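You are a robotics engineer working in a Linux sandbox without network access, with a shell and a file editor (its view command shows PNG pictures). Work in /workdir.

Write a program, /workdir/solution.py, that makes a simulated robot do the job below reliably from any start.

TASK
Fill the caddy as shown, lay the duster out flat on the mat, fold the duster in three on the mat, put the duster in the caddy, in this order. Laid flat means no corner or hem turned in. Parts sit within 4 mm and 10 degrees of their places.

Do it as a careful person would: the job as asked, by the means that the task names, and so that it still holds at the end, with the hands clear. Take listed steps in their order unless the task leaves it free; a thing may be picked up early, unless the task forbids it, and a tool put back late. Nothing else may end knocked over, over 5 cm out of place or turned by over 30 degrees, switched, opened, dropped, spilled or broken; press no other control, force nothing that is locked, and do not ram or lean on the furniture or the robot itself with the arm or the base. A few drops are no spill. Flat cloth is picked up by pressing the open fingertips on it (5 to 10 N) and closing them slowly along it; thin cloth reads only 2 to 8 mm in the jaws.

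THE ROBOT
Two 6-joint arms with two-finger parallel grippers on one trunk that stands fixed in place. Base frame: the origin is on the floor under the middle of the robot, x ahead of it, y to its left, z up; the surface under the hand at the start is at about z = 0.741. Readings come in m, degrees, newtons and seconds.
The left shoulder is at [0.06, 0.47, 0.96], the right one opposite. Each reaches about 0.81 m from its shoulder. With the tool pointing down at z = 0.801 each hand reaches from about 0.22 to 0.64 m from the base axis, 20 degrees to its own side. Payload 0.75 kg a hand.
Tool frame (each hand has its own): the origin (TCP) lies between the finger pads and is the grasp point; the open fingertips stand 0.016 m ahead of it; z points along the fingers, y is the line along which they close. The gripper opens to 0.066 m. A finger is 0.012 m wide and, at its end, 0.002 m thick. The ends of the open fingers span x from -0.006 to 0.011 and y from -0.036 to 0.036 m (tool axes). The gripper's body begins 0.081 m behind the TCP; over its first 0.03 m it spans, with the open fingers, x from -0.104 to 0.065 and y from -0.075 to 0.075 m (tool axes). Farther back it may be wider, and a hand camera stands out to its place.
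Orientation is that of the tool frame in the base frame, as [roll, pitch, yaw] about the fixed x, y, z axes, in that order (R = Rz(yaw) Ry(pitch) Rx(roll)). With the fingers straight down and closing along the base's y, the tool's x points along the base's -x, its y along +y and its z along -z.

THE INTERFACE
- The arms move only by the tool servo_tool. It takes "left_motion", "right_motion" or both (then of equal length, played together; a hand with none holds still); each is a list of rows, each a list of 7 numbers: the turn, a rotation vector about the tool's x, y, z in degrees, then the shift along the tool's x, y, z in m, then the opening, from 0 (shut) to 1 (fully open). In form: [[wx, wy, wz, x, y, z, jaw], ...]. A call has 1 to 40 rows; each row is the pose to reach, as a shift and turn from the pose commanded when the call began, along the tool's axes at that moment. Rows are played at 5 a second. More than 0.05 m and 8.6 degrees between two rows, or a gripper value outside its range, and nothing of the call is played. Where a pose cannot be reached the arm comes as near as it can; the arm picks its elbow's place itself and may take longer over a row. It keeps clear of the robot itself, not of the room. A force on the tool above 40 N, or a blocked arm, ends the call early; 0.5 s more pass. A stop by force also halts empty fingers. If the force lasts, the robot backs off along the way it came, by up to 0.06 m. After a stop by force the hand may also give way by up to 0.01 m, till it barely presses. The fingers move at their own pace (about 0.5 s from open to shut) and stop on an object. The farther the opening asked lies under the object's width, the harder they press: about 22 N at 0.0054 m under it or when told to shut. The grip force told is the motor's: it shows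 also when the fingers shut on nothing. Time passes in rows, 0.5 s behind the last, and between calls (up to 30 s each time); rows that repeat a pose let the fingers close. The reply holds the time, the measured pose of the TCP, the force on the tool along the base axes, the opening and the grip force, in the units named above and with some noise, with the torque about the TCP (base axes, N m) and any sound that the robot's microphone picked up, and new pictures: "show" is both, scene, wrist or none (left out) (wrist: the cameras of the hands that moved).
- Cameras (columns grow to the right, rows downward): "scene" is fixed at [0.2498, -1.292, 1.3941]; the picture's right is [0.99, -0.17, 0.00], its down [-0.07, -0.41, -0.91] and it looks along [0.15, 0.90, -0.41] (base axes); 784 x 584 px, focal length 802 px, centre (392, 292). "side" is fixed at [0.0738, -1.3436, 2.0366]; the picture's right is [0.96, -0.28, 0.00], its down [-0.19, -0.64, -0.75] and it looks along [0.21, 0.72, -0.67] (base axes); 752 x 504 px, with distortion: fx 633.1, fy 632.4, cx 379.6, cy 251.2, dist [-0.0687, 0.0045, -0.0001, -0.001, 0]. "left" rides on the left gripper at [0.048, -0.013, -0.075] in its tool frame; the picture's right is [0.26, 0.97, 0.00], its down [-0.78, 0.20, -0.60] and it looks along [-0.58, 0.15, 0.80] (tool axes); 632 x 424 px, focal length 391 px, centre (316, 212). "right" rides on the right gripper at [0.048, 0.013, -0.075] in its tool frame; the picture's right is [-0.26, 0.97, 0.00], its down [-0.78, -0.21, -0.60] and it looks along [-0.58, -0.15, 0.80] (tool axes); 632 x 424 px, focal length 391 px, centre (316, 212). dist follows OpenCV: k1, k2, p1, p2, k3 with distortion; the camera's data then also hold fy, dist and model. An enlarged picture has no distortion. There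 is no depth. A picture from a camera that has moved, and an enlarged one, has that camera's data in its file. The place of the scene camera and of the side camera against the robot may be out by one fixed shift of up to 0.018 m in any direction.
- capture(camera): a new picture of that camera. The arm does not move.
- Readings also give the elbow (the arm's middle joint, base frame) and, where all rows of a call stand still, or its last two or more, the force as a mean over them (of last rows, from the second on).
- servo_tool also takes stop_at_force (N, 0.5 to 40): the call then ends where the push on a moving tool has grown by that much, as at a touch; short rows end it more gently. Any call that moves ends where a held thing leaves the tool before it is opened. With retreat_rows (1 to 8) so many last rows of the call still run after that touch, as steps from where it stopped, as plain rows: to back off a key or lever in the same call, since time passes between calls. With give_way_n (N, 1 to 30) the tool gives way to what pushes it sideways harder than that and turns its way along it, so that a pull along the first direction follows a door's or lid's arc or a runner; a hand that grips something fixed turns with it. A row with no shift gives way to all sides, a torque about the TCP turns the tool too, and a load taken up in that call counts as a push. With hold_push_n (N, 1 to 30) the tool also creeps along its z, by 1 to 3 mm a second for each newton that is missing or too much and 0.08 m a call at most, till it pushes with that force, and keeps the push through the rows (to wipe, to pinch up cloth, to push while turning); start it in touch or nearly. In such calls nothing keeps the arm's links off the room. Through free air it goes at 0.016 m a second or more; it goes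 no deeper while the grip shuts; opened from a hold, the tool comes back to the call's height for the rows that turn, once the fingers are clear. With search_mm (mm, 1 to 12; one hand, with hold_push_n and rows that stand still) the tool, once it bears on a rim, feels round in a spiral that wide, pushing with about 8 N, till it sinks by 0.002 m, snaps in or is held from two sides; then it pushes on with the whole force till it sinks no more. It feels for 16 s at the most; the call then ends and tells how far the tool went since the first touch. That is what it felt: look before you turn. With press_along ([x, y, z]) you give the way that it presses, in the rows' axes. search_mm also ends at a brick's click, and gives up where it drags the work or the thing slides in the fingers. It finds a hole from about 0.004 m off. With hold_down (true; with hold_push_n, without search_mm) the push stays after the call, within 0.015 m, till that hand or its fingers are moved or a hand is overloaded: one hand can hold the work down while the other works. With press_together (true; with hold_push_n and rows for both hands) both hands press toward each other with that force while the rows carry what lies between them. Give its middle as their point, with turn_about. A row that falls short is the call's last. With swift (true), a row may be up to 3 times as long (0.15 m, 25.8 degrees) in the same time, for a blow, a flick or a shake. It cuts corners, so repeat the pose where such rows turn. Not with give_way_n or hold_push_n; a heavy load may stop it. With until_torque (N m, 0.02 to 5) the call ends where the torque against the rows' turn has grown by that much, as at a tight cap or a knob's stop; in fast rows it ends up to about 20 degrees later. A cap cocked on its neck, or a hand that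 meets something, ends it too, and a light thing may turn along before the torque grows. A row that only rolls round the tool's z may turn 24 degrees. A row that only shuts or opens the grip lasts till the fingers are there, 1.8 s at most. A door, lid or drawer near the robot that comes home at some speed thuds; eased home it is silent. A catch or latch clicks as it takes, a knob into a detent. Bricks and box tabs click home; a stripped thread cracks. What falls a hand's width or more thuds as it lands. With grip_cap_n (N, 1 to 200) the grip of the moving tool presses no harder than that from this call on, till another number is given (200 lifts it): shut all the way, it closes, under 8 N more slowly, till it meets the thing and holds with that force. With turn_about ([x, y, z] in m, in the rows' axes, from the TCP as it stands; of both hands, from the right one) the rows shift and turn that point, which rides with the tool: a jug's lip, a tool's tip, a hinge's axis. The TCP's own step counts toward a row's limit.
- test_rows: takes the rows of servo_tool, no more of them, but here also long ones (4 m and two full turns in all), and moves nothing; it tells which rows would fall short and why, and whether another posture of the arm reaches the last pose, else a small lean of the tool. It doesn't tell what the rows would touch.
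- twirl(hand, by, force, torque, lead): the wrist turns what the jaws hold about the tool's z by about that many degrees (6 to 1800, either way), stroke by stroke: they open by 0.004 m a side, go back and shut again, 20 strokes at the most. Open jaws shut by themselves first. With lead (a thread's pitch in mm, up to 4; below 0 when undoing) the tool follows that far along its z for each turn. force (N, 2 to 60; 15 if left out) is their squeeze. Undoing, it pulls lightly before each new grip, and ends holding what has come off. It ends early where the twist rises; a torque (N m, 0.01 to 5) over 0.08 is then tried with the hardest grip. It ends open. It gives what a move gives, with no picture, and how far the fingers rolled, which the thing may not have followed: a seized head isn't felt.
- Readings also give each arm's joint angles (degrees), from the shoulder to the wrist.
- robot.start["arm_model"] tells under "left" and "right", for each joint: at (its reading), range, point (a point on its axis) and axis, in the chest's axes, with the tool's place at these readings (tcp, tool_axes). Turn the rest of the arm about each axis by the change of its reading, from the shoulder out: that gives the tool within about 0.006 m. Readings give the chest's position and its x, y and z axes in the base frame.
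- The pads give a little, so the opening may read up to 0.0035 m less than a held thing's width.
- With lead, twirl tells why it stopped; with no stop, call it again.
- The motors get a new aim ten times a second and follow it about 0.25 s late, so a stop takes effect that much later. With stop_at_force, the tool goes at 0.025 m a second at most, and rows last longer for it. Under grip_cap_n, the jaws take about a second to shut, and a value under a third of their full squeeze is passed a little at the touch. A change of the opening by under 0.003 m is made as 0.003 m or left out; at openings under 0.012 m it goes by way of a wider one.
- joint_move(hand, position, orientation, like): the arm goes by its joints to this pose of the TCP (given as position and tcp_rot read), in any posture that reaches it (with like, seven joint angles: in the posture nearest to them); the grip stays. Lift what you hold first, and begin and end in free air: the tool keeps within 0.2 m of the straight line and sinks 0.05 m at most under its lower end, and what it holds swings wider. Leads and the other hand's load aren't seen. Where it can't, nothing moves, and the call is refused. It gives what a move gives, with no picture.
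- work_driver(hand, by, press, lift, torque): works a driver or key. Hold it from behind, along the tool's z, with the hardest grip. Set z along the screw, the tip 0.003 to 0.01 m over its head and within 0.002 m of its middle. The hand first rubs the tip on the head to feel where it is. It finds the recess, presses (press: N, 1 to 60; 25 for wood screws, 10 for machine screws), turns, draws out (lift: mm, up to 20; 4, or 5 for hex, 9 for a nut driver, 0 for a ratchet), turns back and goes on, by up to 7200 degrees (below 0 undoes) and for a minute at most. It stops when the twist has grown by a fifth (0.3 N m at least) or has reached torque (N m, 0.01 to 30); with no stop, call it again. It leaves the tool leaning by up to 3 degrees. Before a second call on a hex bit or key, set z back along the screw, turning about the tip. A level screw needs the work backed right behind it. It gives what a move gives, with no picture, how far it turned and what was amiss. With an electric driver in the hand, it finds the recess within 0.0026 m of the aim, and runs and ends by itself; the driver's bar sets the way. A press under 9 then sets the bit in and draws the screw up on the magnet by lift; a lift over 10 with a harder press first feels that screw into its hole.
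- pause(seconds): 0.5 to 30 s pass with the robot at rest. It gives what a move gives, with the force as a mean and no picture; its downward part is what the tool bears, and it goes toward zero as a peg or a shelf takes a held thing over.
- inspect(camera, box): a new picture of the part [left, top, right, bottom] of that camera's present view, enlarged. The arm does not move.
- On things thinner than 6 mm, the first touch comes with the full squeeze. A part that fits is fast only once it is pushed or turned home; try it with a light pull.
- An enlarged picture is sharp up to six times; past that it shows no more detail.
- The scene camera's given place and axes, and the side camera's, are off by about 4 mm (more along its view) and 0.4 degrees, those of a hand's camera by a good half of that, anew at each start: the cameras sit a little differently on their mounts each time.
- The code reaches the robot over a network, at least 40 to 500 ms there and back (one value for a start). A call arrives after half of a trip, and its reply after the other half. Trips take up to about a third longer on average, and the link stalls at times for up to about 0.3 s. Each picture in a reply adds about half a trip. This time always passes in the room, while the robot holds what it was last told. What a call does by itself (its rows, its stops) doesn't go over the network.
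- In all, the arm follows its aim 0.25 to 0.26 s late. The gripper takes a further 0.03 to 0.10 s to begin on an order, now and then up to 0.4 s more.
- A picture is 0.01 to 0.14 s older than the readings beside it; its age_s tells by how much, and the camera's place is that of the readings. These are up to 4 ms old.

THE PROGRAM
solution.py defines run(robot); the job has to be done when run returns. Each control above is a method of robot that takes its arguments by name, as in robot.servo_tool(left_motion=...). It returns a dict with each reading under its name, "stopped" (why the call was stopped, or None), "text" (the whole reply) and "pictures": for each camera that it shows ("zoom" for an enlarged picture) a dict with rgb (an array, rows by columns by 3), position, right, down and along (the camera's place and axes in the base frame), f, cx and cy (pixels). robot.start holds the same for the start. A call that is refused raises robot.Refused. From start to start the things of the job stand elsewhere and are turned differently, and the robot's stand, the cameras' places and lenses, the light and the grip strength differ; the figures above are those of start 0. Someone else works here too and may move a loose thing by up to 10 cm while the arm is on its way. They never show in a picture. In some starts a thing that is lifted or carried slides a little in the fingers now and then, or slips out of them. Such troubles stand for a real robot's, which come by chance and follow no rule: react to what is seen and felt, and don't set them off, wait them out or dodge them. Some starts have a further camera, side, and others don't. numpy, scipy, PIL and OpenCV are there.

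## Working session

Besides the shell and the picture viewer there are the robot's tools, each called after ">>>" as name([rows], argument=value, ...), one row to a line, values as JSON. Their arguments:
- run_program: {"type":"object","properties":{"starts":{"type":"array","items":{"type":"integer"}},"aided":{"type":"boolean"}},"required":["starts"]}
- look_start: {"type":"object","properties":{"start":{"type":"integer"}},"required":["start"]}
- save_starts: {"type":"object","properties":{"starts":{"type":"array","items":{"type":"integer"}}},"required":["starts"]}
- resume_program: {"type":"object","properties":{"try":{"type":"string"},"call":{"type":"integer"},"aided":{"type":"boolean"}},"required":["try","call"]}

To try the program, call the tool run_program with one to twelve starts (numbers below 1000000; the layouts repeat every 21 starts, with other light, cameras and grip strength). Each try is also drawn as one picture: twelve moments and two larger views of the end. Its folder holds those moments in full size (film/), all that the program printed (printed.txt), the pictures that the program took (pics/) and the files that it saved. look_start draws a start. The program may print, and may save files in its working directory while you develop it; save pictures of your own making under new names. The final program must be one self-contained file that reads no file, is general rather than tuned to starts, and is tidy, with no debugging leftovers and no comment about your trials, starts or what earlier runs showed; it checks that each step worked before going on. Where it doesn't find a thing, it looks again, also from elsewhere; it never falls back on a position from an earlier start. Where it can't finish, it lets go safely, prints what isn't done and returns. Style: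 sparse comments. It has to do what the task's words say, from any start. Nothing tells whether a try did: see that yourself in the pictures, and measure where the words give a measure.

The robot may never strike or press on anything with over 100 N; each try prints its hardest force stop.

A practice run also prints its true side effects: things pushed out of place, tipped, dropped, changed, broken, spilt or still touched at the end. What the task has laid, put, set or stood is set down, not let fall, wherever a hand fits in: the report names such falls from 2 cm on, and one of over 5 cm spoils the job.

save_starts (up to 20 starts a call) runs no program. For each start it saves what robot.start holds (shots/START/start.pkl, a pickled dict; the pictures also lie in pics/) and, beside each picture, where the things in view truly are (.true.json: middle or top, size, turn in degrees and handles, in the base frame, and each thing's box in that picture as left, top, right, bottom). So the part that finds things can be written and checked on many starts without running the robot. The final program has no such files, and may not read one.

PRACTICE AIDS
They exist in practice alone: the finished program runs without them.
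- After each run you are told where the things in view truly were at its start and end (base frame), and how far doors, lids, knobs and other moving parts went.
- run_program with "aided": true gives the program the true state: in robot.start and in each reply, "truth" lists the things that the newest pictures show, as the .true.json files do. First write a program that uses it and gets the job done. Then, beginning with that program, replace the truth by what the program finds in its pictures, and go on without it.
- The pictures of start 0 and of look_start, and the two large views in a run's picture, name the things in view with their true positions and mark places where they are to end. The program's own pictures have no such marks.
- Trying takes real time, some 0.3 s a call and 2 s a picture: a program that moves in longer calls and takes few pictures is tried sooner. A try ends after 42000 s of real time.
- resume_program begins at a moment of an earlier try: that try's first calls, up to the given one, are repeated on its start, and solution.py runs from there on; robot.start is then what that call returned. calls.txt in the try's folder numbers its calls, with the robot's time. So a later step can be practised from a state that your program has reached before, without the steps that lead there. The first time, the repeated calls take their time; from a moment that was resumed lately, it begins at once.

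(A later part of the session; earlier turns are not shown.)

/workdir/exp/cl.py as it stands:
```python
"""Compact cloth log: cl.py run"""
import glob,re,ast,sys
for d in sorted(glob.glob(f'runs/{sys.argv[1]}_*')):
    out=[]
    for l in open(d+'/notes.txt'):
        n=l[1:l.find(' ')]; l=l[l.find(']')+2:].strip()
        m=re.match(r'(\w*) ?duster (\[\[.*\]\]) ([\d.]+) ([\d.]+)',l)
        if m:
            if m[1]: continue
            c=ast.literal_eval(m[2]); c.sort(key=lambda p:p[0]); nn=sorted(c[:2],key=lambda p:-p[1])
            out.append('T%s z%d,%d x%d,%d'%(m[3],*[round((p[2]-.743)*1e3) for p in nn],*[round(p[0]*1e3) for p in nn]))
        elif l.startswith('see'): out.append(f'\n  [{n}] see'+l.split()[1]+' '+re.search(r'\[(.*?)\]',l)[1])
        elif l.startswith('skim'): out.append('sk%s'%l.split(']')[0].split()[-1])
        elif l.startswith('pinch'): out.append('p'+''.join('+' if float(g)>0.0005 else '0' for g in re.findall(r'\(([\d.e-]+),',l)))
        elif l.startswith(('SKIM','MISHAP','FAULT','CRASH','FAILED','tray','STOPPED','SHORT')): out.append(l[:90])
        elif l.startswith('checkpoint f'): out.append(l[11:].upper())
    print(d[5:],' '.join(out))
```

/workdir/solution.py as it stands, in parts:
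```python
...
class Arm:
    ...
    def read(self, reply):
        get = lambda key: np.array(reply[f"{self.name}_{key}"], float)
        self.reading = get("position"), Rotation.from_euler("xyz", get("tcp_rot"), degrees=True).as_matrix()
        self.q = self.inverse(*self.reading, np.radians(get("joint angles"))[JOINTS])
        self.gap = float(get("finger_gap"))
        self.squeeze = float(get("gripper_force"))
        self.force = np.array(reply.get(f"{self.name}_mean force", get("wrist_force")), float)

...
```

```bash
cd /workdir && python exp/cl.py 031 | cut -c1-220 | head -120
```

```text
031_start168 FILLED 
  [269] see1.001 0.3034 0.2832 T1.0 z-3,1 x450,440 
  [280] see0.979 0.2899 0.2836 T1.0 z1,1 x341,375 
  [289] see0.985 0.2899 0.2869 T1.0 z1,1 x352,333 FLAT STOPPED stopped in row 3 (left hand): the held thing left the tool; the commanded pose is  p0+ p+ FOLDED 
  [319] see0.34 0.3016 0.098  T0.34 z15,2 x463,453 STOPPED stopped in row 8 (right hand): the held thing left the tool; the commanded pose is p+ tray 0.264 [-0.1447 -0.0387] [0.1286 0.0663] 1.0 T0.33 z26,4 x350,332
031_start169 FILLED 
  [274] see0.47 0.2242 0.218  T0.51 z-2,3 x413,462 p+ 
  [288] see0.766 0.2759 0.2753 T0.78 z6,11 x295,415 p++ 
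  [304] see0.972 0.2859 0.2831 T1.0 z5,11 x293,287 FLAT p++ FOLDED 
  [323] see0.355 0.3029 0.1007 T0.37 z9,13 x463,446 p+ tray 0.296 [-0.1549 -0.0431] [0.1324 0.0594] 1.0 T0.37 z28,18 x290,256
031_start172 MISHAP the cork block is not where it was FILLED 
  [291] see0.946 0.2868 0.2822 T1.0 z-2,1 x429,438 
  [301] see0.982 0.288 0.2851 T1.0 z1,1 x328,351 FLAT p++ FOLDED 
  [320] see0.361 0.2983 0.107  T0.39 z10,9 x450,446 p+ tray 0.294 [-0.1341 -0.0408] [0.1547 0.0638] 1.0 T0.36 z26,4 x383,436
031_start173 FILLED 
  [255] see0.972 0.2992 0.2849 T0.98 z-2,1 x410,379 
  [264] see0.974 0.2895 0.2869 T1.0 z1,1 x287,298 
  [275] see0.973 0.2883 0.2873 T1.0 z1,1 x286,287 FLAT p++ FOLDED 
  [295] see0.347 0.2959 0.1058 T0.38 z16,6 x445,431 p+ tray 0.299 [-0.1464 -0.052 ] [0.1164 0.051 ] 1.0 T0.37 z13,4 x321,321
031_start175 MISHAP the cork block is not where it was FILLED 
  [275] see0.983 0.2998 0.2844 T1.0 z-2,1 x438,442 
  [285] see0.993 0.2914 0.288  T1.0 z1,1 x334,374 
  [293] see0.989 0.2939 0.2864 T1.0 z1,1 x335,372 
  [301] see0.993 0.29 0.289 T1.0 z1,1 x340,344 FLAT STOPPED stopped in row 3 (left hand): the held thing left the tool; the commanded pose is  p0+ p+ FOLDED 
  [329] see0.356 0.301 0.1051 T0.39 z14,10 x452,459 p+ tray 0.303 [-0.1394 -0.0471] [0.1369 0.0546] 1.0 T0.37 z17,5 x367,348
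031_start176 MISHAP the beeswax tin is not where it was FILLED 
  [296] see0.984 0.2981 0.284  T1.0 z-2,1 x454,434 
  [306] see0.982 0.2902 0.2862 T1.0 z1,1 x334,367 
  [314] see0.98 0.2905 0.2876 T1.0 z1,1 x341,339 FLAT p++ FOLDED 
  [334] see0.367 0.2966 0.1108 T0.39 z9,1 x434,438 p+ tray 0.309 [-0.1437 -0.0417] [0.1329 0.0611] 1.0 T0.37 z12,10 x374,378
031_start179 MISHAP the cork block is not where it was FILLED 
  [288] see1.034 0.3709 0.2834 T1.0 z-2,1 x438,455 p+ 
  [302] see0.986 0.2913 0.2848 T1.0 z1,9 x312,408 
  [310] see0.982 0.2887 0.2875 T1.0 z1,9 x328,348 FLAT p++ FOLDED 
  [330] see0.338 0.2969 0.0993 T0.37 z23,15 x438,459 p+ tray 0.293 [-0.13 -0.0446] [0.1423 0.0559] 1.0 T0.35 z17,4 x390,387
031_start180 MISHAP the pale stick is not where it was MISHAP the cork block is not where it was STOPPED stopped in row 9 (left hand): the held thing left the tool; the commanded pose is  MISHAP the beeswax tin is not in
  [343] see0.425 0.2212 0.2143 T0.51 z-2,3 x463,512 
  [345] see0.471 0.2264 0.2143 T0.51 z-2,3 x463,512 p+ 
  [361] see0.836 0.277 0.2745 T0.84 z6,10 x327,411 p++ 
  [379] see0.981 0.2874 0.2844 T1.0 z4,11 x338,328 FLAT p++ FOLDED 
  [400] see0.35 0.2989 0.1017 T0.36 z10,20 x450,442 STOPPED stopped in row 5 (right hand): the force on the tool passed its limit at 40 N (the p+ tray 0.355 [-0.1333 -0.0624] [0.1455 0.0635] 1.0 T0.41 z14,4 x371,439
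031_start182 FILLED 
  [260] see0.956 0.2849 0.2844 T1.0 z-2,2 x425,446 
  [268] see0.969 0.2866 0.2837 T1.0 z1,2 x356,376 
  [278] see0.965 0.2875 0.2844 T1.0 z1,2 x357,375 
  [286] see0.972 0.2867 0.2848 T1.0 z1,2 x338,339 FLAT STOPPED stopped in row 3 (left hand): the held thing left the tool; the commanded pose is  p0+ p+ FOLDED 
  [314] see0.344 0.2988 0.1014 T0.37 z11,12 x440,459 p+ tray 0.335 [-0.1309 -0.0604] [0.1374 0.0735] 1.0 T0.4 z28,4 x349,447 tray 0.332 [-0.1301 -0.061 ] [0.1373 0.066 ] 0.92 T0.4 z29,4 x351,446
031_start185 FILLED 
  [247] see0.982 0.2954 0.2821 T1.0 z-2,1 x438,449 
  [257] see0.975 0.2882 0.2844 T1.0 z-2,1 x363,378 
  [265] see0.977 0.2866 0.2863 T1.0 z1,1 x344,334 FLAT STOPPED stopped in row 3 (left hand): the held thing left the tool; the commanded pose is  p0+ p+ FOLDED 
  [295] see0.344 0.3074 0.1002 T0.37 z7,10 x449,442 STOPPED stopped in row 8 (right hand): the held thing left the tool; the commanded pose is p+ tray 0.305 [-0.1399 -0.0506] [0.131 0.0476] 1.0 T0.38 z18,4 x370,354
031_start186 FILLED 
  [259] see0.426 0.258 0.2327 T0.74 z-2,0 x368,303 
  [262] see0.698 0.2792 0.264  T0.74 z-2,0 x368,303 p++ 
  [280] see0.936 0.291 0.2789 T0.98 z1,6 x354,336 STOPPED stopped in row 3 (right hand): the held thing left the tool; the commanded pose is p+0 p+ 
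  [307] see0.979 0.2938 0.2827 T1.0 z1,5 x335,316 FLAT p++ FOLDED 
  [327] see0.354 0.3039 0.106  T0.38 z2,6 x475,447 p+ tray 0.301 [-0.1386 -0.0459] [0.1409 0.0537] 1.0 T0.36 z35,7 x368,361
031_start187 FILLED 
  [246] see0.946 0.2883 0.2822 T1.0 z-3,1 x440,430 
  [257] see0.998 0.2886 0.2866 T1.0 z4,1 x351,374 
  [265] see0.997 0.2892 0.2864 T1.0 z7,1 x349,334 FLAT p++ FOLDED 
  [286] see0.342 0.299 0.1004 T0.37 z13,7 x428,456 p+ tray 0.314 [-0.1303 -0.0418] [0.1364 0.0618] 1.0 T0.38 z35,4 x407,423
```

```bash
cd /workdir && cat final.py && python final.py && wc solution.py && python -c "import ast;ast.parse(open('solution.py').read())" && ls runs/031_start168
```

```text
import re
s='\n\n'.join(open(f'src/{n}.py').read().strip('\n')+'\n' for n in 'a_core b_bench c_sight d_parts e_cloth f_run'.split())
s=''.join(l for l in s.splitlines(True) if not l.rstrip().endswith('#D'))
open('solution.py','w').write(s)
 1930 11868 96684 solution.py
calls.txt
ck_filled_267.pkl
ck_flat_289.pkl
ck_folded_316.pkl
ck_survey_18.pkl
film
film.png
log.pkl
notes.txt
pics
printed.txt
solution.py
```

```bash
cd /workdir && ls runs/031_start168/film && cat runs/031_start168/notes.txt | cut -c1-400 | head -30 && sed -n 1,520p solution.py
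```

```text
00_0s.png
01_29s.png
02_53s.png
03_77s.png
04_102s.png
05_127s.png
06_171s.png
07_212s.png
08_268s.png
09_335s.png
10_416s.png
11_497s.png
[18 t=21] note oil bottle [(0.55, ([0.326, 0.282, 0.74 , 180. ]), 0)] ('TRUE', ([1., -1.]), 'z', 0, 0.74, 'tilt', 0, '')
[18 t=21] note dark stick [(0.73, ([0.296, 0.107, 0.74 , 180. ]), 0)] ('TRUE', ([-0., -1.]), 'z', 0, 0.74, 'tilt', 0, '')
[18 t=21] note pale stick [(0.71, ([0.434, 0.323, 0.74 , 180. ]), 0)] ('TRUE', ([1., -1.]), 'z', 0, 0.74, 'tilt', 0, '')
[18 t=21] note cork block [(0.62, ([0.427, 0.379, 0.74 , 234. ]), 0)] ('TRUE', ([0., -1.]), 'z', 0, 0.74, 'tilt', 0, (-1.0))
[18 t=21] note beeswax tin [(0.63, ([0.328, 0.374, 0.74 , 180. ]), 0)] ('TRUE', ([1., -0.]), 'z', 0, 0.74, 'tilt', 0, '')
[18 t=21] caddy 0.85 [0.4738 -0.4127 0.77 -3.4 ] None
[18 t=21] checkpoint survey
[20 t=29] note oil bottle [(0.48, ([0.326, 0.283, 0.74 , 180. ]), 0)] ('TRUE', ([0., -0.]), 'z', 0, 0.74, 'tilt', 0, '')
[23 t=32] note oil bottle [(0.44, ([0.326, 0.283, 0.74 , 180. ]), 0)] ('TRUE', ([0., -0.]), 'z', 0, 0.74, 'tilt', 0, '')
[27 t=37] grasp left p [0.3292 0.281 0.7759] err [0.9 0.3 -0.2] [0.1 0.2 0.2] F [-2.8 2.3 -8.2] gap 0.044 0.1
[28 t=39] shut left p [0.3301 0.2787 0.7766] err [1.8 -2. 0.6] [-0.2 -0.2 -0.1] F [0.8 0.3 -1.3] gap 0.0285 33.0
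[29 t=41] carried left p [0.3282 0.2789 0.8364] err [-1.9 0.4 -3.2] [0.3 0.2 -0.2] F [-0.8 -0.2 -9.3] gap 0.0285 32.4
[30 t=44] carried left p [0.3566 -0.0048 0.806 ] err [4.8 0.4 1.4] [0.4 -0.7 0.3] F [1. -1.5 4. ] gap 0.0285 33.3
[31 t=44] slide left [4. 0. -6.] 0.17 0.17 None ('z', -1, 0.77, 'tilt', 1, '')
[32 t=45] carried left p [0.3554 -0.0038 0.7891] err [3.5 1.4 1.6] [0.3 -0.7 0.1] F [2.8 -3.5 3.7] gap 0.0285 33.3
[33 t=46] down left p [0.3539 -0.0019 0.7782] err [2. 3.3 -1.4] [0.7 -0.5 -0.1] F [3.1 -5. 11. ] gap 0.0285 33.0
[39 t=56] note oil bottle [(0.53, ([0.352, 0.003, 0.743, 180. ]), 0)] ('TRUE', ([0., 1.]), 'z', 0, 0.743, 'tilt', 0, '')
[42 t=59] note oil bottle [(0.5, ([0.351, 0.002, 0.743, 180. ]), 0)] ('TRUE', ([-0., 1.]), 'z', 0, 0.743, 'tilt', 0, '')
[46 t=64] grasp right p [0.3523 0.0056 0.7769] err [-0.7 0.3 -2.2] [0.2 0.1 0.1] F [7. 10.8 -5.8] gap 0.044 0.1
[47 t=66] shut right p [0.3536 0.0074 0.7808] err [0.6 2.1 1.6] [0.6 -0.1 0.1] F [0.8 1.4 -0.5] gap 0.0285 33.5
[48 t=66] offset 2.0 58 [-5.7561 0. -37.6931] fit 0.32 [1.8 0.2] ('TRUE', ([1., 3.]), 'z', -1, 0.744, 'tilt', 0, '')
[49 t=68] carried right p [0.3522 0.0084 0.8268] err [-1.5 0.6 -2.9] [-0.2 0.3 -0. ] F [0. -1.5 -7.6] gap 0.0285 33.2
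[50 t=71] carried right p [0.5931 -0.3131 0.8294] err [0.6 1.5 -0.3] [0.6 0.2 0.3] F [21.8 5.7 -4.2] gap 0.0285 32.9
[51 t=71] slide right [-4. 0. 2.] 0.17 0.17 0.08 ('z', -1, 0.793, 'tilt', 1, '')
[51 t=71] local caddy 0.52 [0.2 0.4 0. -0.1] ('TRUE', ([2., 1.]), 'z', -1, 0.793, 'tilt', 1, '')
[65 t=90] TRY oil bo 2.0 IN 15.4 f10(-1.9,11.0,8.0|3) f10(-1.5,5.8,0.2|3) d10(-0.5,5.5,-2.2|4) d10(1.0,5.7,-3.1|4) s10(0.7,-0.5,-3.4|6) d10(0.7,-0.5,-3.4|4) s10(0.4,-2.3,-4.4|2) d10(1.3,-2.9,-5.4|4) d5(0.2,-4.3,-10.0|2) d0(1.5,-3.9,-12.1|4) d0(1.9,-3.7,-13.4|5) s0(1.1,-5.1,-15.8|1) d0(0.5,-5.6,-17.4|6) (0.754, 'tilt', 1, '')
[68 t=94] view right 3.2
[70 t=97] caddy 0.76 [0.4713 -0.4143 0.77 -4.7 ] [0.474 -0.4123 0.77 -3.5 ]
[70 t=97] seated oil bottle 0.44 0.23 ('TRUE', ([0., 1.]), 'z', 0, 0.754, 'tilt', 0, '')
[72 t=100] note dark stick [(0.58, ([0.296, 0.107, 0.74 , 180. ]), 0)] ('TRUE', ([-0., -0.]), 'z', 0, 0.74, 'tilt', 0, '')
"""Fill the care kit caddy, then spread, fold and stow the duster."""
import re
from collections import namedtuple
from contextlib import suppress
from functools import lru_cache
from itertools import islice, product

import cv2
import numpy as np
from scipy import ndimage
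from scipy.spatial import cKDTree
from scipy.spatial.transform import Rotation

BENCH = 0.740
MAT_TOP = BENCH + 0.003
BENCH_RGB = np.array([180.0, 170.0, 150.0])
MAT_RGB = np.array([80.0, 105.0, 85.0])
MAT_HALF = np.array([0.1847, 0.2497])
OPENING = 0.066
TIP = np.array([0.0035, 0.0, 0.016])
WRIST = 0.200
EASY_REACH = 0.562
FULL_REACH = 0.588
UP = np.array([0.0, 0.0, 1.0])
JOINTS = [0, 1, 3, 4, 5, 6]
# How far each joint gives per N m.
GIVE = np.radians([0.17, 0.17, 0.09, 0.43, 0.27, 0.54])


class Failed(Exception):
    """A step could not be done."""


class Mishap(Failed):
    """A step went wrong, and is worth another try."""


def unit(v):
    v = np.asarray(v, float)
    return v / (np.linalg.norm(v, axis=-1, keepdims=True) + 1e-12)


def norm(v):
    return float(np.linalg.norm(v))


def turn(vector):
    return cv2.Rodrigues(np.asarray(vector, float))[0]


def turn_of(matrix):
    return Rotation.from_matrix(matrix).as_rotvec()


def heading(degrees):
    return np.array([np.cos(np.radians(degrees)), np.sin(np.radians(degrees))])


def bearing(v):
    return float(np.degrees(np.arctan2(v[1], v[0])))


def wrap(degrees, period=360.0):
    return (degrees + period / 2) % period - period / 2


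def at(xy, z):
    return np.array([xy[0], xy[1], z], float)


def planar(degrees):
    c, s = heading(degrees)
    return np.array([[c, -s], [s, c]])


def tool(facing, lean=0.0, toward=None):
    """Fingers down, closing across `facing`, along which the camera looks; they lean that way, or `toward`."""
    toward = facing if toward is None else toward
    return Rotation.from_euler("ZYZ", [toward, -lean, facing - toward], degrees=True).as_matrix() @ np.diag([-1.0, 1.0, -1.0])


class Arm:
    """One arm: its readings, what it was told, and the corrections that give its true pose."""

    def __init__(self, name, start):
        model = start["arm_model"][name]
        chest = np.array(start["chest position"])
        self.name = name
        self.side = 1.0 if name == "left" else -1.0
        self.zero = np.radians(model["at"])[JOINTS]
        self.limits = np.radians(np.array(model["range"])[JOINTS] + [1, -1]).T
        self.limits[0, 2] = np.radians(16)
        self.points = np.array(model["point"])[JOINTS] + chest
        self.axes = unit(np.array(model["axis"])[JOINTS])
        self.home = np.array(model["tcp"]) + chest, Rotation.from_matrix(np.array(model["tool_axes"]).T).as_matrix()
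        self.shoulder = self.points[1]
        self.offset = np.zeros(6)
        self.mount = np.zeros(6)
        self.read(start)
        self.jaw = 1.0
        # Per joint: the error of `told` and the friction against its usual size, with their covariance.
        self.play = np.tile([0.0, 1.0], (6, 1))
        self.doubt = np.tile(np.diag([0.0, 0.3 ** 2]), (6, 1, 1))
        self.resync()
        picture = start["pictures"][name]
        p, R = self.reading
        self.eye = R.T @ (picture["position"] - p), R.T @ axes_of(picture)

    def chain(self, q):
        R, t = np.eye(3), np.zeros(3)
        axes, points = [], []
        for axis, point, angle in zip(self.axes, self.points, q - self.zero):
            axes.append(R @ axis)
            points.append(R @ point + t)
            step = turn(axis * angle)
            t = t + R @ (point - step @ point)
            R = R @ step
        return R @ self.home[0] + t, R @ self.home[1], np.array(axes), np.array(points)

    def forward(self, q):
        return self.chain(q)[:2]

    def jacobian(self, q):
        p, _, axes, points = self.chain(q)
        return np.vstack([np.cross(axes, p - points).T, axes.T])

    def inverse(self, p, R, q):
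        q = np.array(q, float)
        for _ in range(40):
            p1, R1, axes, points = self.chain(q)
            error = np.r_[p - p1, turn_of(R @ R1.T)]
            if np.abs(error).max() < 2e-6:
                break
            J = np.vstack([np.cross(axes, p1 - points).T, axes.T])
            step = np.linalg.solve(J.T @ J + 1e-6 * np.eye(6), J.T @ error)
            q += step * min(1.0, 0.4 / np.abs(step).max())
            q[2] = max(q[2], np.radians(18))
        return q

    def read(self, reply):
        get = lambda key: np.array(reply[f"{self.name}_{key}"], float)
        self.reading = get("position"), Rotation.from_euler("xyz", get("tcp_rot"), degrees=True).as_matrix()
        self.q = self.inverse(*self.reading, np.radians(get("joint angles"))[JOINTS])
        self.gap = float(get("finger_gap"))
        self.squeeze = float(get("gripper_force"))
        self.force = np.array(reply.get(f"{self.name}_mean force", get("wrist_force")), float)

    def resync(self):
        """Take the present pose as the commanded one, as the robot does after a stop."""
        self.told = self.reading
        self.aim_q = self.q.copy()
        self.slip = np.zeros(6)
        self.play[:, 0] = 0
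        self.doubt[:, 0, :] = self.doubt[:, :, 0] = 0
        self.doubt[:, 0, 0] = np.radians(0.6) ** 2

    def drag(self, q):
        """The usual sag and friction of the joints, as angles."""
        p, R = self.forward(q)
        lever = max(norm((p - 0.12 * R[:, 2] - self.shoulder)[:2]), 0.3) - 0.35
        return np.radians([0, -4.2 * lever, 0, 0, 0, 0]), np.radians([0.14, 0.75 + 2.2 * lever, 0.45, 0.25, 0.35, 0.15])

    def learn(self):
        """Update the friction model from where a move through free air has ended."""
        sag, friction = self.drag(self.q)
        lag = self.inverse(*self.told, self.q) - self.q - sag
        for j in np.flatnonzero(np.abs(self.slip) > 0.99):
            h = np.array([1.0, self.slip[j] * friction[j]])
            P = self.doubt[j] + np.diag([np.radians(0.12) ** 2, 0.03 ** 2])
            gain = P @ h / (h @ P @ h + np.radians(0.2) ** 2)
            self.play[j] += gain * np.clip(lag[j] - h @ self.play[j], -0.025, 0.025)
            self.doubt[j] = P - np.outer(gain, h @ P)
        self.play[:, 1] = np.clip(self.play[:, 1], 0.3, 2.2)

    @property
    def pose(self):
        return self.forward(self.q + self.offset)

    @property
    def aim(self):
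        return self.forward(self.aim_q + self.offset)

    def within_limits(self, p, R):
        q = self.inverse(p, R, self.zero) - self.offset
        return np.abs(q - q.clip(*self.limits)).max() == 0

    def facing(self, xy):
        return bearing(np.asarray(xy)[:2] - self.shoulder[:2])

    def stretch(self, p, R):
        return norm(p - WRIST * R[:, 2] - self.shoulder)

    def lean_for(self, tips, facing, toward=None, least=0.0, most=38.0):
        """The smallest lean with which the fingertips reach all these points with ease, or just."""
        for lean in np.arange(least, most + 0.1, 1.0):
            R = tool(facing, lean, toward)
            stretch = max(self.stretch(tip - R @ TIP, R) for tip in tips)
            if stretch <= EASY_REACH + (FULL_REACH - EASY_REACH) * min(lean / 38, 1) ** 2:
                return float(lean)
        return None

    def path(self, *stops, speed=0.18, spin=33.0, rows=None, rest=0):
        """Rows (place, axes, jaw) from the present aim through the stops; None keeps a value."""
        p0, R0 = self.aim
        jaw0, out = self.jaw, []
        for stop in stops:
            p, R, jaw = (tuple(stop) + (None, None))[:3]
            p = p0 if p is None else np.asarray(p, float)
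            R = R0 if R is None else R
            jaw = jaw0 if jaw is None else jaw
            swing = self.swing(p0, R0, p, R)
            n = rows or int(np.ceil(max(1, 5 * norm(p - p0) / speed, 5 * swing[0] / spin)))
            for t in np.arange(1, n + 1) / n:
                out.append((p0 + (p - p0) * t, swing[1](t), jaw0 + (jaw - jaw0) * t))
            p0, R0, jaw0 = p, R, jaw
        return out + out[-1:] * rest

    def swing(self, p0, R0, p1, R1):
        """Angle and course of a turn that keeps the wrist's roll off its end stops."""
        f0, f1 = (bearing([R[1, 1], -R[0, 1]]) for R in (R0, R1))
        a0, a1 = self.facing(p0), self.facing(p1)
        yaw = np.radians(wrap(f1 - a1) - wrap(f0 - a0) + wrap(a1 - a0))
        rest = turn_of(R0.T @ turn(-yaw * UP) @ R1)
        return np.degrees(np.hypot(yaw, norm(rest))), lambda t: turn(t * yaw * UP) @ R0 @ turn(t * rest)

    def commands(self, path, push=None):
        """Commanded poses for a path of true poses, with sag and friction made up for."""
        aim, slip, out = self.aim_q, self.slip, []
        for p, R, jaw in path:
            q = self.inverse(p, R, aim + self.offset) - self.offset
            if norm(self.forward(q + self.offset)[0] - p) > 0.004 or np.abs(q - aim).max() > 1.0:
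                raise Mishap(f"the {self.name} hand cannot reach {p.round(2)}")
            sag, friction = self.drag(q)
            slip = np.clip(slip + 3.0 * (q - aim) / friction, -1, 1)
            aim, told = q, q + sag + self.play[:, 0] + slip * friction * self.play[:, 1]
            if push:
                told = told + GIVE * (self.jacobian(q)[:3].T @ (-push * UP))
            out.append((self.forward(told.clip(*self.limits)), jaw, aim, slip))
        return out


def room(one, other):
    """The space left between two hands at these poses."""
    balls = np.array([[0.0, 0.0, -0.01], [-0.02, 0.0, -0.11], [0.0, 0.0, -0.19]])
    radii = np.array([0.03, 0.082, 0.06])
    a, b = (pose[0] + balls @ pose[1].T for pose in (one, other))
    return float((np.linalg.norm(a[:, None] - b, axis=-1) - radii[:, None] - radii).min())


def axes_of(picture):
    return np.array([picture["right"], picture["down"], picture["along"]], float).T


def rough_gain(rgb):
    """Gains that give the pale parts of a picture the bench's share of red."""
    pixels = cv2.blur(np.asarray(rgb, np.float32), (5, 5))[::3, ::3].reshape(-1, 3)
    pale = pixels[(pixels.min(1) > 0.6 * np.percentile(pixels[:, 1], 90)) & (pixels.max(1) < 1.45 * pixels.min(1))]
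    red = np.median(pale[:, 0] / pale[:, 1]) if len(pale) > 300 else BENCH_RGB[0] / BENCH_RGB[1]
    return np.array([BENCH_RGB[0] / BENCH_RGB[1] / red, 1.0, 1.0])


class View:
    """A picture with the corrected place of its camera."""

    def __init__(self, picture, gain, arm=None, shift=None):
        self.gain = np.float32(gain)
        self.rgb = np.asarray(picture["rgb"], np.float32) * self.gain
        self.f = np.array([picture["f"], picture.get("fy", picture["f"])], float)
        self.centre = np.array([picture["cx"], picture["cy"]], float) - 0.5
        if picture.get("dist") is not None:
            K = np.array([[self.f[0], 0, self.centre[0]], [0, self.f[1], self.centre[1]], [0, 0, 1]])
            self.rgb = cv2.undistort(self.rgb, K, np.array(picture["dist"], float))
        self.given = np.array(picture["position"], float), axes_of(picture)
        self.c, self.C = self.given
        self.arm = arm.name if arm else None
        if arm:
            self.q, self.gap = arm.q.copy(), arm.gap
            self.read = arm.forward(self.q)
            self.correct(arm, arm.offset, arm.mount)
        elif shift is not None:
            self.move(shift)

    def correct(self, arm, offset, mount):
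        p, R = self.tool = arm.forward(self.q + offset)
        swing = R @ self.read[1].T
        self.C = swing @ self.given[1] @ turn(mount[:3])
        self.c = p + swing @ (self.given[0] - self.read[0] + self.given[1] @ mount[3:])

    def move(self, shift):
        self.C, self.c = self.given[1] @ turn(shift[:3]), self.given[0] + shift[3:]

    def project(self, points):
        local = (np.asarray(points, float) - self.c) @ self.C
        return local[..., :2] / np.maximum(local[..., 2:], 1e-4) * self.f + self.centre

    def rays(self, pixels):
        flat = (np.asarray(pixels, float) - self.centre) / self.f
        return np.concatenate([flat, np.ones(flat.shape[:-1] + (1,))], -1) @ self.C.T

    def onto(self, pixels, z):
        rays = self.rays(pixels)
        return self.c + rays * ((z - self.c[2]) / np.minimum(rays[..., 2:], -1e-3))

    def inside(self, pixels, margin=0):
        h, w = self.rgb.shape[:2]
        u, v = pixels[..., 0], pixels[..., 1]
        return (u >= margin) & (u <= w - 1 - margin) & (v >= margin) & (v <= h - 1 - margin)

    def sample(self, image, points, outside=0):
        """The image's values at a grid of points in the room."""
        uv = np.clip(self.project(points), -1e4, 1e4).astype(np.float32)
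        return cv2.remap(image, uv[..., 0], uv[..., 1], cv2.INTER_LINEAR, borderValue=outside)


class Rig:
    """The robot, moved and seen in true coordinates."""

    def __init__(self, robot):
        self.robot = robot
        self.left, self.right = self.arms = [Arm(name, robot.start) for name in ("left", "right")]
        self.fixed = {name: np.zeros(6) for name in ("scene", "side") if name in robot.start["pictures"]}
        self.gain = {name: rough_gain(picture["rgb"]) for name, picture in robot.start["pictures"].items()}
        self.stopped = None

    def view(self, name, picture):
        if name in self.fixed:
            return View(picture, self.gain[name], shift=self.fixed[name])
        return View(picture, self.gain[name], getattr(self, name))

    def look(self, name):
        return self.view(name, self.robot.capture(camera=name)["pictures"][name])

    def play(self, paths, push=None, touch=False):
        """Play {arm: rows}; returns False if the robot stopped early."""
        n = max(len(path) for path in paths.values())
        paths = {arm: path + path[-1:] * (n - len(path)) for arm, path in paths.items()}
        free = push is None and not touch
        push = push or {}
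        rooms = [room(*poses) for poses in zip(*(paths.get(arm, [arm.aim] * n) for arm in self.arms))]
        if min(rooms) < min(0, room(self.left.aim, self.right.aim) - 0.005):
            raise Mishap("the hands would meet")
        for _ in range(3):
            if self.send(self.subdivide({arm: arm.commands(path, push.get(arm)) for arm, path in paths.items()})):
                for arm in paths if free else ():
                    arm.learn()
                return True
            # With a straight elbow, friction alone can read as an overload: go on more slowly.
            if not (free and "limit" in self.stopped and any(arm.q[2] < np.radians(60) for arm in paths)):
                break
            done = np.argmin(sum(np.array([norm(row[0] - arm.pose[0]) + 0.1 * norm(row[1] - arm.pose[1]) for row in path])
                                 for arm, path in paths.items()))
            paths = {arm: arm.path(*path[done:], rows=2) for arm, path in paths.items()}
        return False

    def send(self, plans):
        for first in range(0, len(next(iter(plans.values()))), 40):
            motions = {}
            for arm, plan in plans.items():
                p0, R0 = arm.told
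                motions[arm.name + "_motion"] = [
                    np.r_[np.degrees(turn_of(R0.T @ R)), R0.T @ (p - p0), np.clip(jaw, 0, 1)].tolist()
                    for (p, R), jaw, _, _ in plan[first:first + 40]]
            try:
                reply = self.robot.servo_tool(**motions)
            except self.robot.Refused as refusal:
                raise Mishap(f"a move was refused: {refusal}") from None
            for arm in self.arms:
                arm.read(reply)
            # A row that falls short ends the call and stays the commanded one.
            short = re.search(r"out of reach.*?row (\d+)", reply["text"])
            for arm, plan in plans.items():
                arm.told, arm.jaw, arm.aim_q, arm.slip = plan[first:first + (int(short[1]) if short else 40)][-1]
                if reply["stopped"]:
                    arm.resync()
            self.stopped = reply["stopped"] or (short and short[0])
            if self.stopped:
                return False
        return True

    @staticmethod
    def subdivide(plans):
        """Split the rows that are too long for the robot."""
        out = {arm: [] for arm in plans}
        last = {arm: arm.told for arm in plans}
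        for step in zip(*plans.values()):
            moves = [(row[0][0] - last[arm][0], turn_of(last[arm][1].T @ row[0][1])) for arm, row in zip(plans, step)]
            n = int(np.ceil(max(max(norm(d) / 0.048, np.degrees(norm(w)) / 8.3, 1) for d, w in moves)))
            for arm, row, (d, w) in zip(plans, step, moves):
                p, R = last[arm]
                out[arm] += [((p + d * k / n, R @ turn(w * k / n)),) + row[1:] for k in range(1, n + 1)]
                last[arm] = row[0]
        return out

    def move(self, arm, *stops, **options):
        return self.play({arm: arm.path(*stops, **options)})

    def settle(self, *arms, within=0.0015, tries=3):
        """Nudge the joints till the tools are where they were aimed."""
        for _ in range(tries):
            plans = {}
            for arm in arms:
                if norm(arm.pose[0] - arm.aim[0]) > within:
                    error, told = arm.aim_q - arm.q, arm.inverse(*arm.told, arm.q)
                    slip = np.where(np.abs(error) > np.radians(0.12), np.sign(error), arm.slip)
                    told = told + error + 0.8 * (slip - arm.slip) * arm.drag(arm.q)[1] * arm.play[:, 1]
                    plans[arm] = [(arm.forward(told.clip(*arm.limits)), arm.jaw, arm.aim_q, slip)]
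            if not plans or not self.send(self.subdivide(plans)):
                return
            for arm in plans:
                arm.learn()


def blurred(rgb, sigma=1.0):
    return cv2.GaussianBlur(rgb.astype(np.float32), (0, 0), sigma)


def tidy(mask, close=0, open_=0):
    mask = mask.astype(np.uint8)
    for size, how in ((close, cv2.MORPH_CLOSE), (open_, cv2.MORPH_OPEN)):
        if size:
            mask = cv2.morphologyEx(mask, how, cv2.getStructuringElement(cv2.MORPH_ELLIPSE, (size, size)))
    return mask > 0


def largest(mask):
    labels, count = ndimage.label(mask)
    return labels == 1 + np.bincount(labels.ravel())[1:].argmax() if count else mask


def is_green(image, least=0.035):
    r, g, b = np.moveaxis(image, -1, 0)
    return (g - r > least * (g + r + 10)) & (g > 0.88 * b) & (g > 30)


def grid(centre, half, step, z):
    """Points of a level grid; rows run along x, columns along y."""
    xs, ys = (centre[i] + np.arange(-half[i], half[i] + step / 2, step) for i in (0, 1))
    x, y = np.meshgrid(xs, ys, indexing="ij")
    return np.stack([x, y, np.full_like(x, z)], -1)


def rectangles(votes, points, half, yaws):
    """For each yaw, the most votes that a rectangle covers on a grid, and its x, y and yaw there."""
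    step = points[1, 0, 0] - points[0, 0, 0]
    for yaw in yaws:
        local = grid((0, 0), [np.ceil(norm(half) / step) * step] * 2, step, 0)[..., :2] @ planar(yaw)
        kernel = (np.abs(local) <= half).all(-1).astype(np.float32)
        score = cv2.filter2D(np.float32(votes), -1, kernel / kernel.sum(), borderType=cv2.BORDER_CONSTANT)
        index = np.unravel_index(score.argmax(), score.shape)
        yield score[index], np.r_[points[index][:2], yaw]


def rough_mat(views):
    """Where a rectangle of the mat's size covers most green: x, y, yaw."""
    step = 0.005
    points = grid((0.5, 0.0), (0.45, 0.7), step, MAT_TOP)
    votes = np.zeros(points.shape[:2], np.float32)
    for view in views:
        image = blurred(view.rgb, 2.0)
        green = is_green(image, 0.015)
        pale = (image[..., 0] > image[..., 1]) & (image[..., 0] > 90)
        votes += view.sample(green.astype(np.float32) - pale, points)
    cover, place = max(rectangles(votes, points, MAT_HALF, range(-20, 21, 4)), key=lambda fit: fit[0])
    return place if cover > 0.3 else None


def mat_border(view):
    """Pixels where the mat meets the bare bench, and pixels just outside them."""
    image = blurred(view.rgb)
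    green = tidy(is_green(blurred(view.rgb, 1.5)), 5, 5)
    labels, count = ndimage.label(green)
    sizes = np.bincount(labels.ravel())
    green &= sizes[labels] > 0.3 * sizes[1:].max(initial=0)
    outlines = cv2.findContours(green.astype(np.uint8), cv2.RETR_EXTERNAL, cv2.CHAIN_APPROX_NONE)[0]
    if not outlines:
        return np.zeros((0, 2)), np.zeros((0, 2))
    pixels = np.vstack([outline[::5, 0] for outline in outlines])
    pixels = pixels[view.inside(pixels, 8)]
    dv, du = np.gradient(blurred(green, 4.0))
    normals = -unit(np.c_[du[pixels[:, 1], pixels[:, 0]], dv[pixels[:, 1], pixels[:, 0]]])
    steps = np.arange(-6, 6.1, 0.25)
    line = pixels[:, None] + normals[:, None] * steps[:, None]
    profile = values(image, line)
    inner, outer = profile[:, :8].mean(1), profile[:, -8:].mean(1)
    bare = (outer[:, 0] > 1.3 * inner[:, 0]) & (outer[:, 2] > 0.62 * outer[:, 0]) & (outer[:, 1] > 0.8 * outer[:, 0])
    peak = np.gradient(profile[..., 0], axis=1)[:, 6:-6].argmax(1) + 6
    edge = pixels + normals * steps[peak, None]
    return edge[bare], (edge + 3 * normals)[bare]


def values(image, pixels):
    where = [pixels[..., 1], pixels[..., 0]]
    if image.ndim == 2:
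        return ndimage.map_coordinates(image, where, order=1, mode="nearest")
    return np.stack([values(image[..., k], pixels) for k in range(image.shape[2])], -1)


class Fingertips:
    """The edges of the open fingertips in a hand's pictures; they tell how its camera sits."""

    # In the tool's axes, y from the pad outward: the finger on the camera's side, and the other.
    OUTLINES = np.array([[[13.45, 7.2, -4], [8.9, 0.05, 16], [-1.65, 0, 16], [-3.75, 0, -9]],
                         [[13.0, 7.3, -4], [8.55, 0.1, 16], [-1.8, 0.1, 16], [-7.0, 0.1, -9]]]) / 1000

    def __init__(self, arm, views):
        self.eye, self.view = arm.eye, views[0]
        near = np.sign(arm.eye[0][1])
        self.corners = (self.OUTLINES + [0, OPENING / 2, 0]) * np.array([[[1, near, 1]], [[1, -near, 1]]])
        image = blurred(np.mean([view.rgb.mean(-1) for view in views], 0), 0.8)
        shade = np.log(image + 15)
        shifts = np.stack(np.meshgrid(*[np.arange(-45, 46, 1.5)] * 2), -1).reshape(-1, 1, 1, 2)
        steps = np.arange(-6, 6.01, 0.2)
        self.pixels = []
        for start, along, out in zip(*self.edges(np.zeros(6))):
            out = out[:, None] * np.sign(((start - start.mean(0) + along / 2) * out).sum(-1))[:, None, None]
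            pixels = start[:, None] + along[:, None] * np.linspace(0.15, 0.85, 10)[:, None]
            contrast = values(shade, pixels + shifts + 3 * out) - values(shade, pixels + shifts - 3 * out)
            pixels = pixels + shifts[np.clip(contrast, -0.5, 0.5).sum((1, 2)).argmax()]
            profile = values(image, pixels[:, :, None] + out[:, :, None] * steps[:, None])
            peak = ndimage.gaussian_filter1d(profile, 4, order=1).argmax(-1)
```

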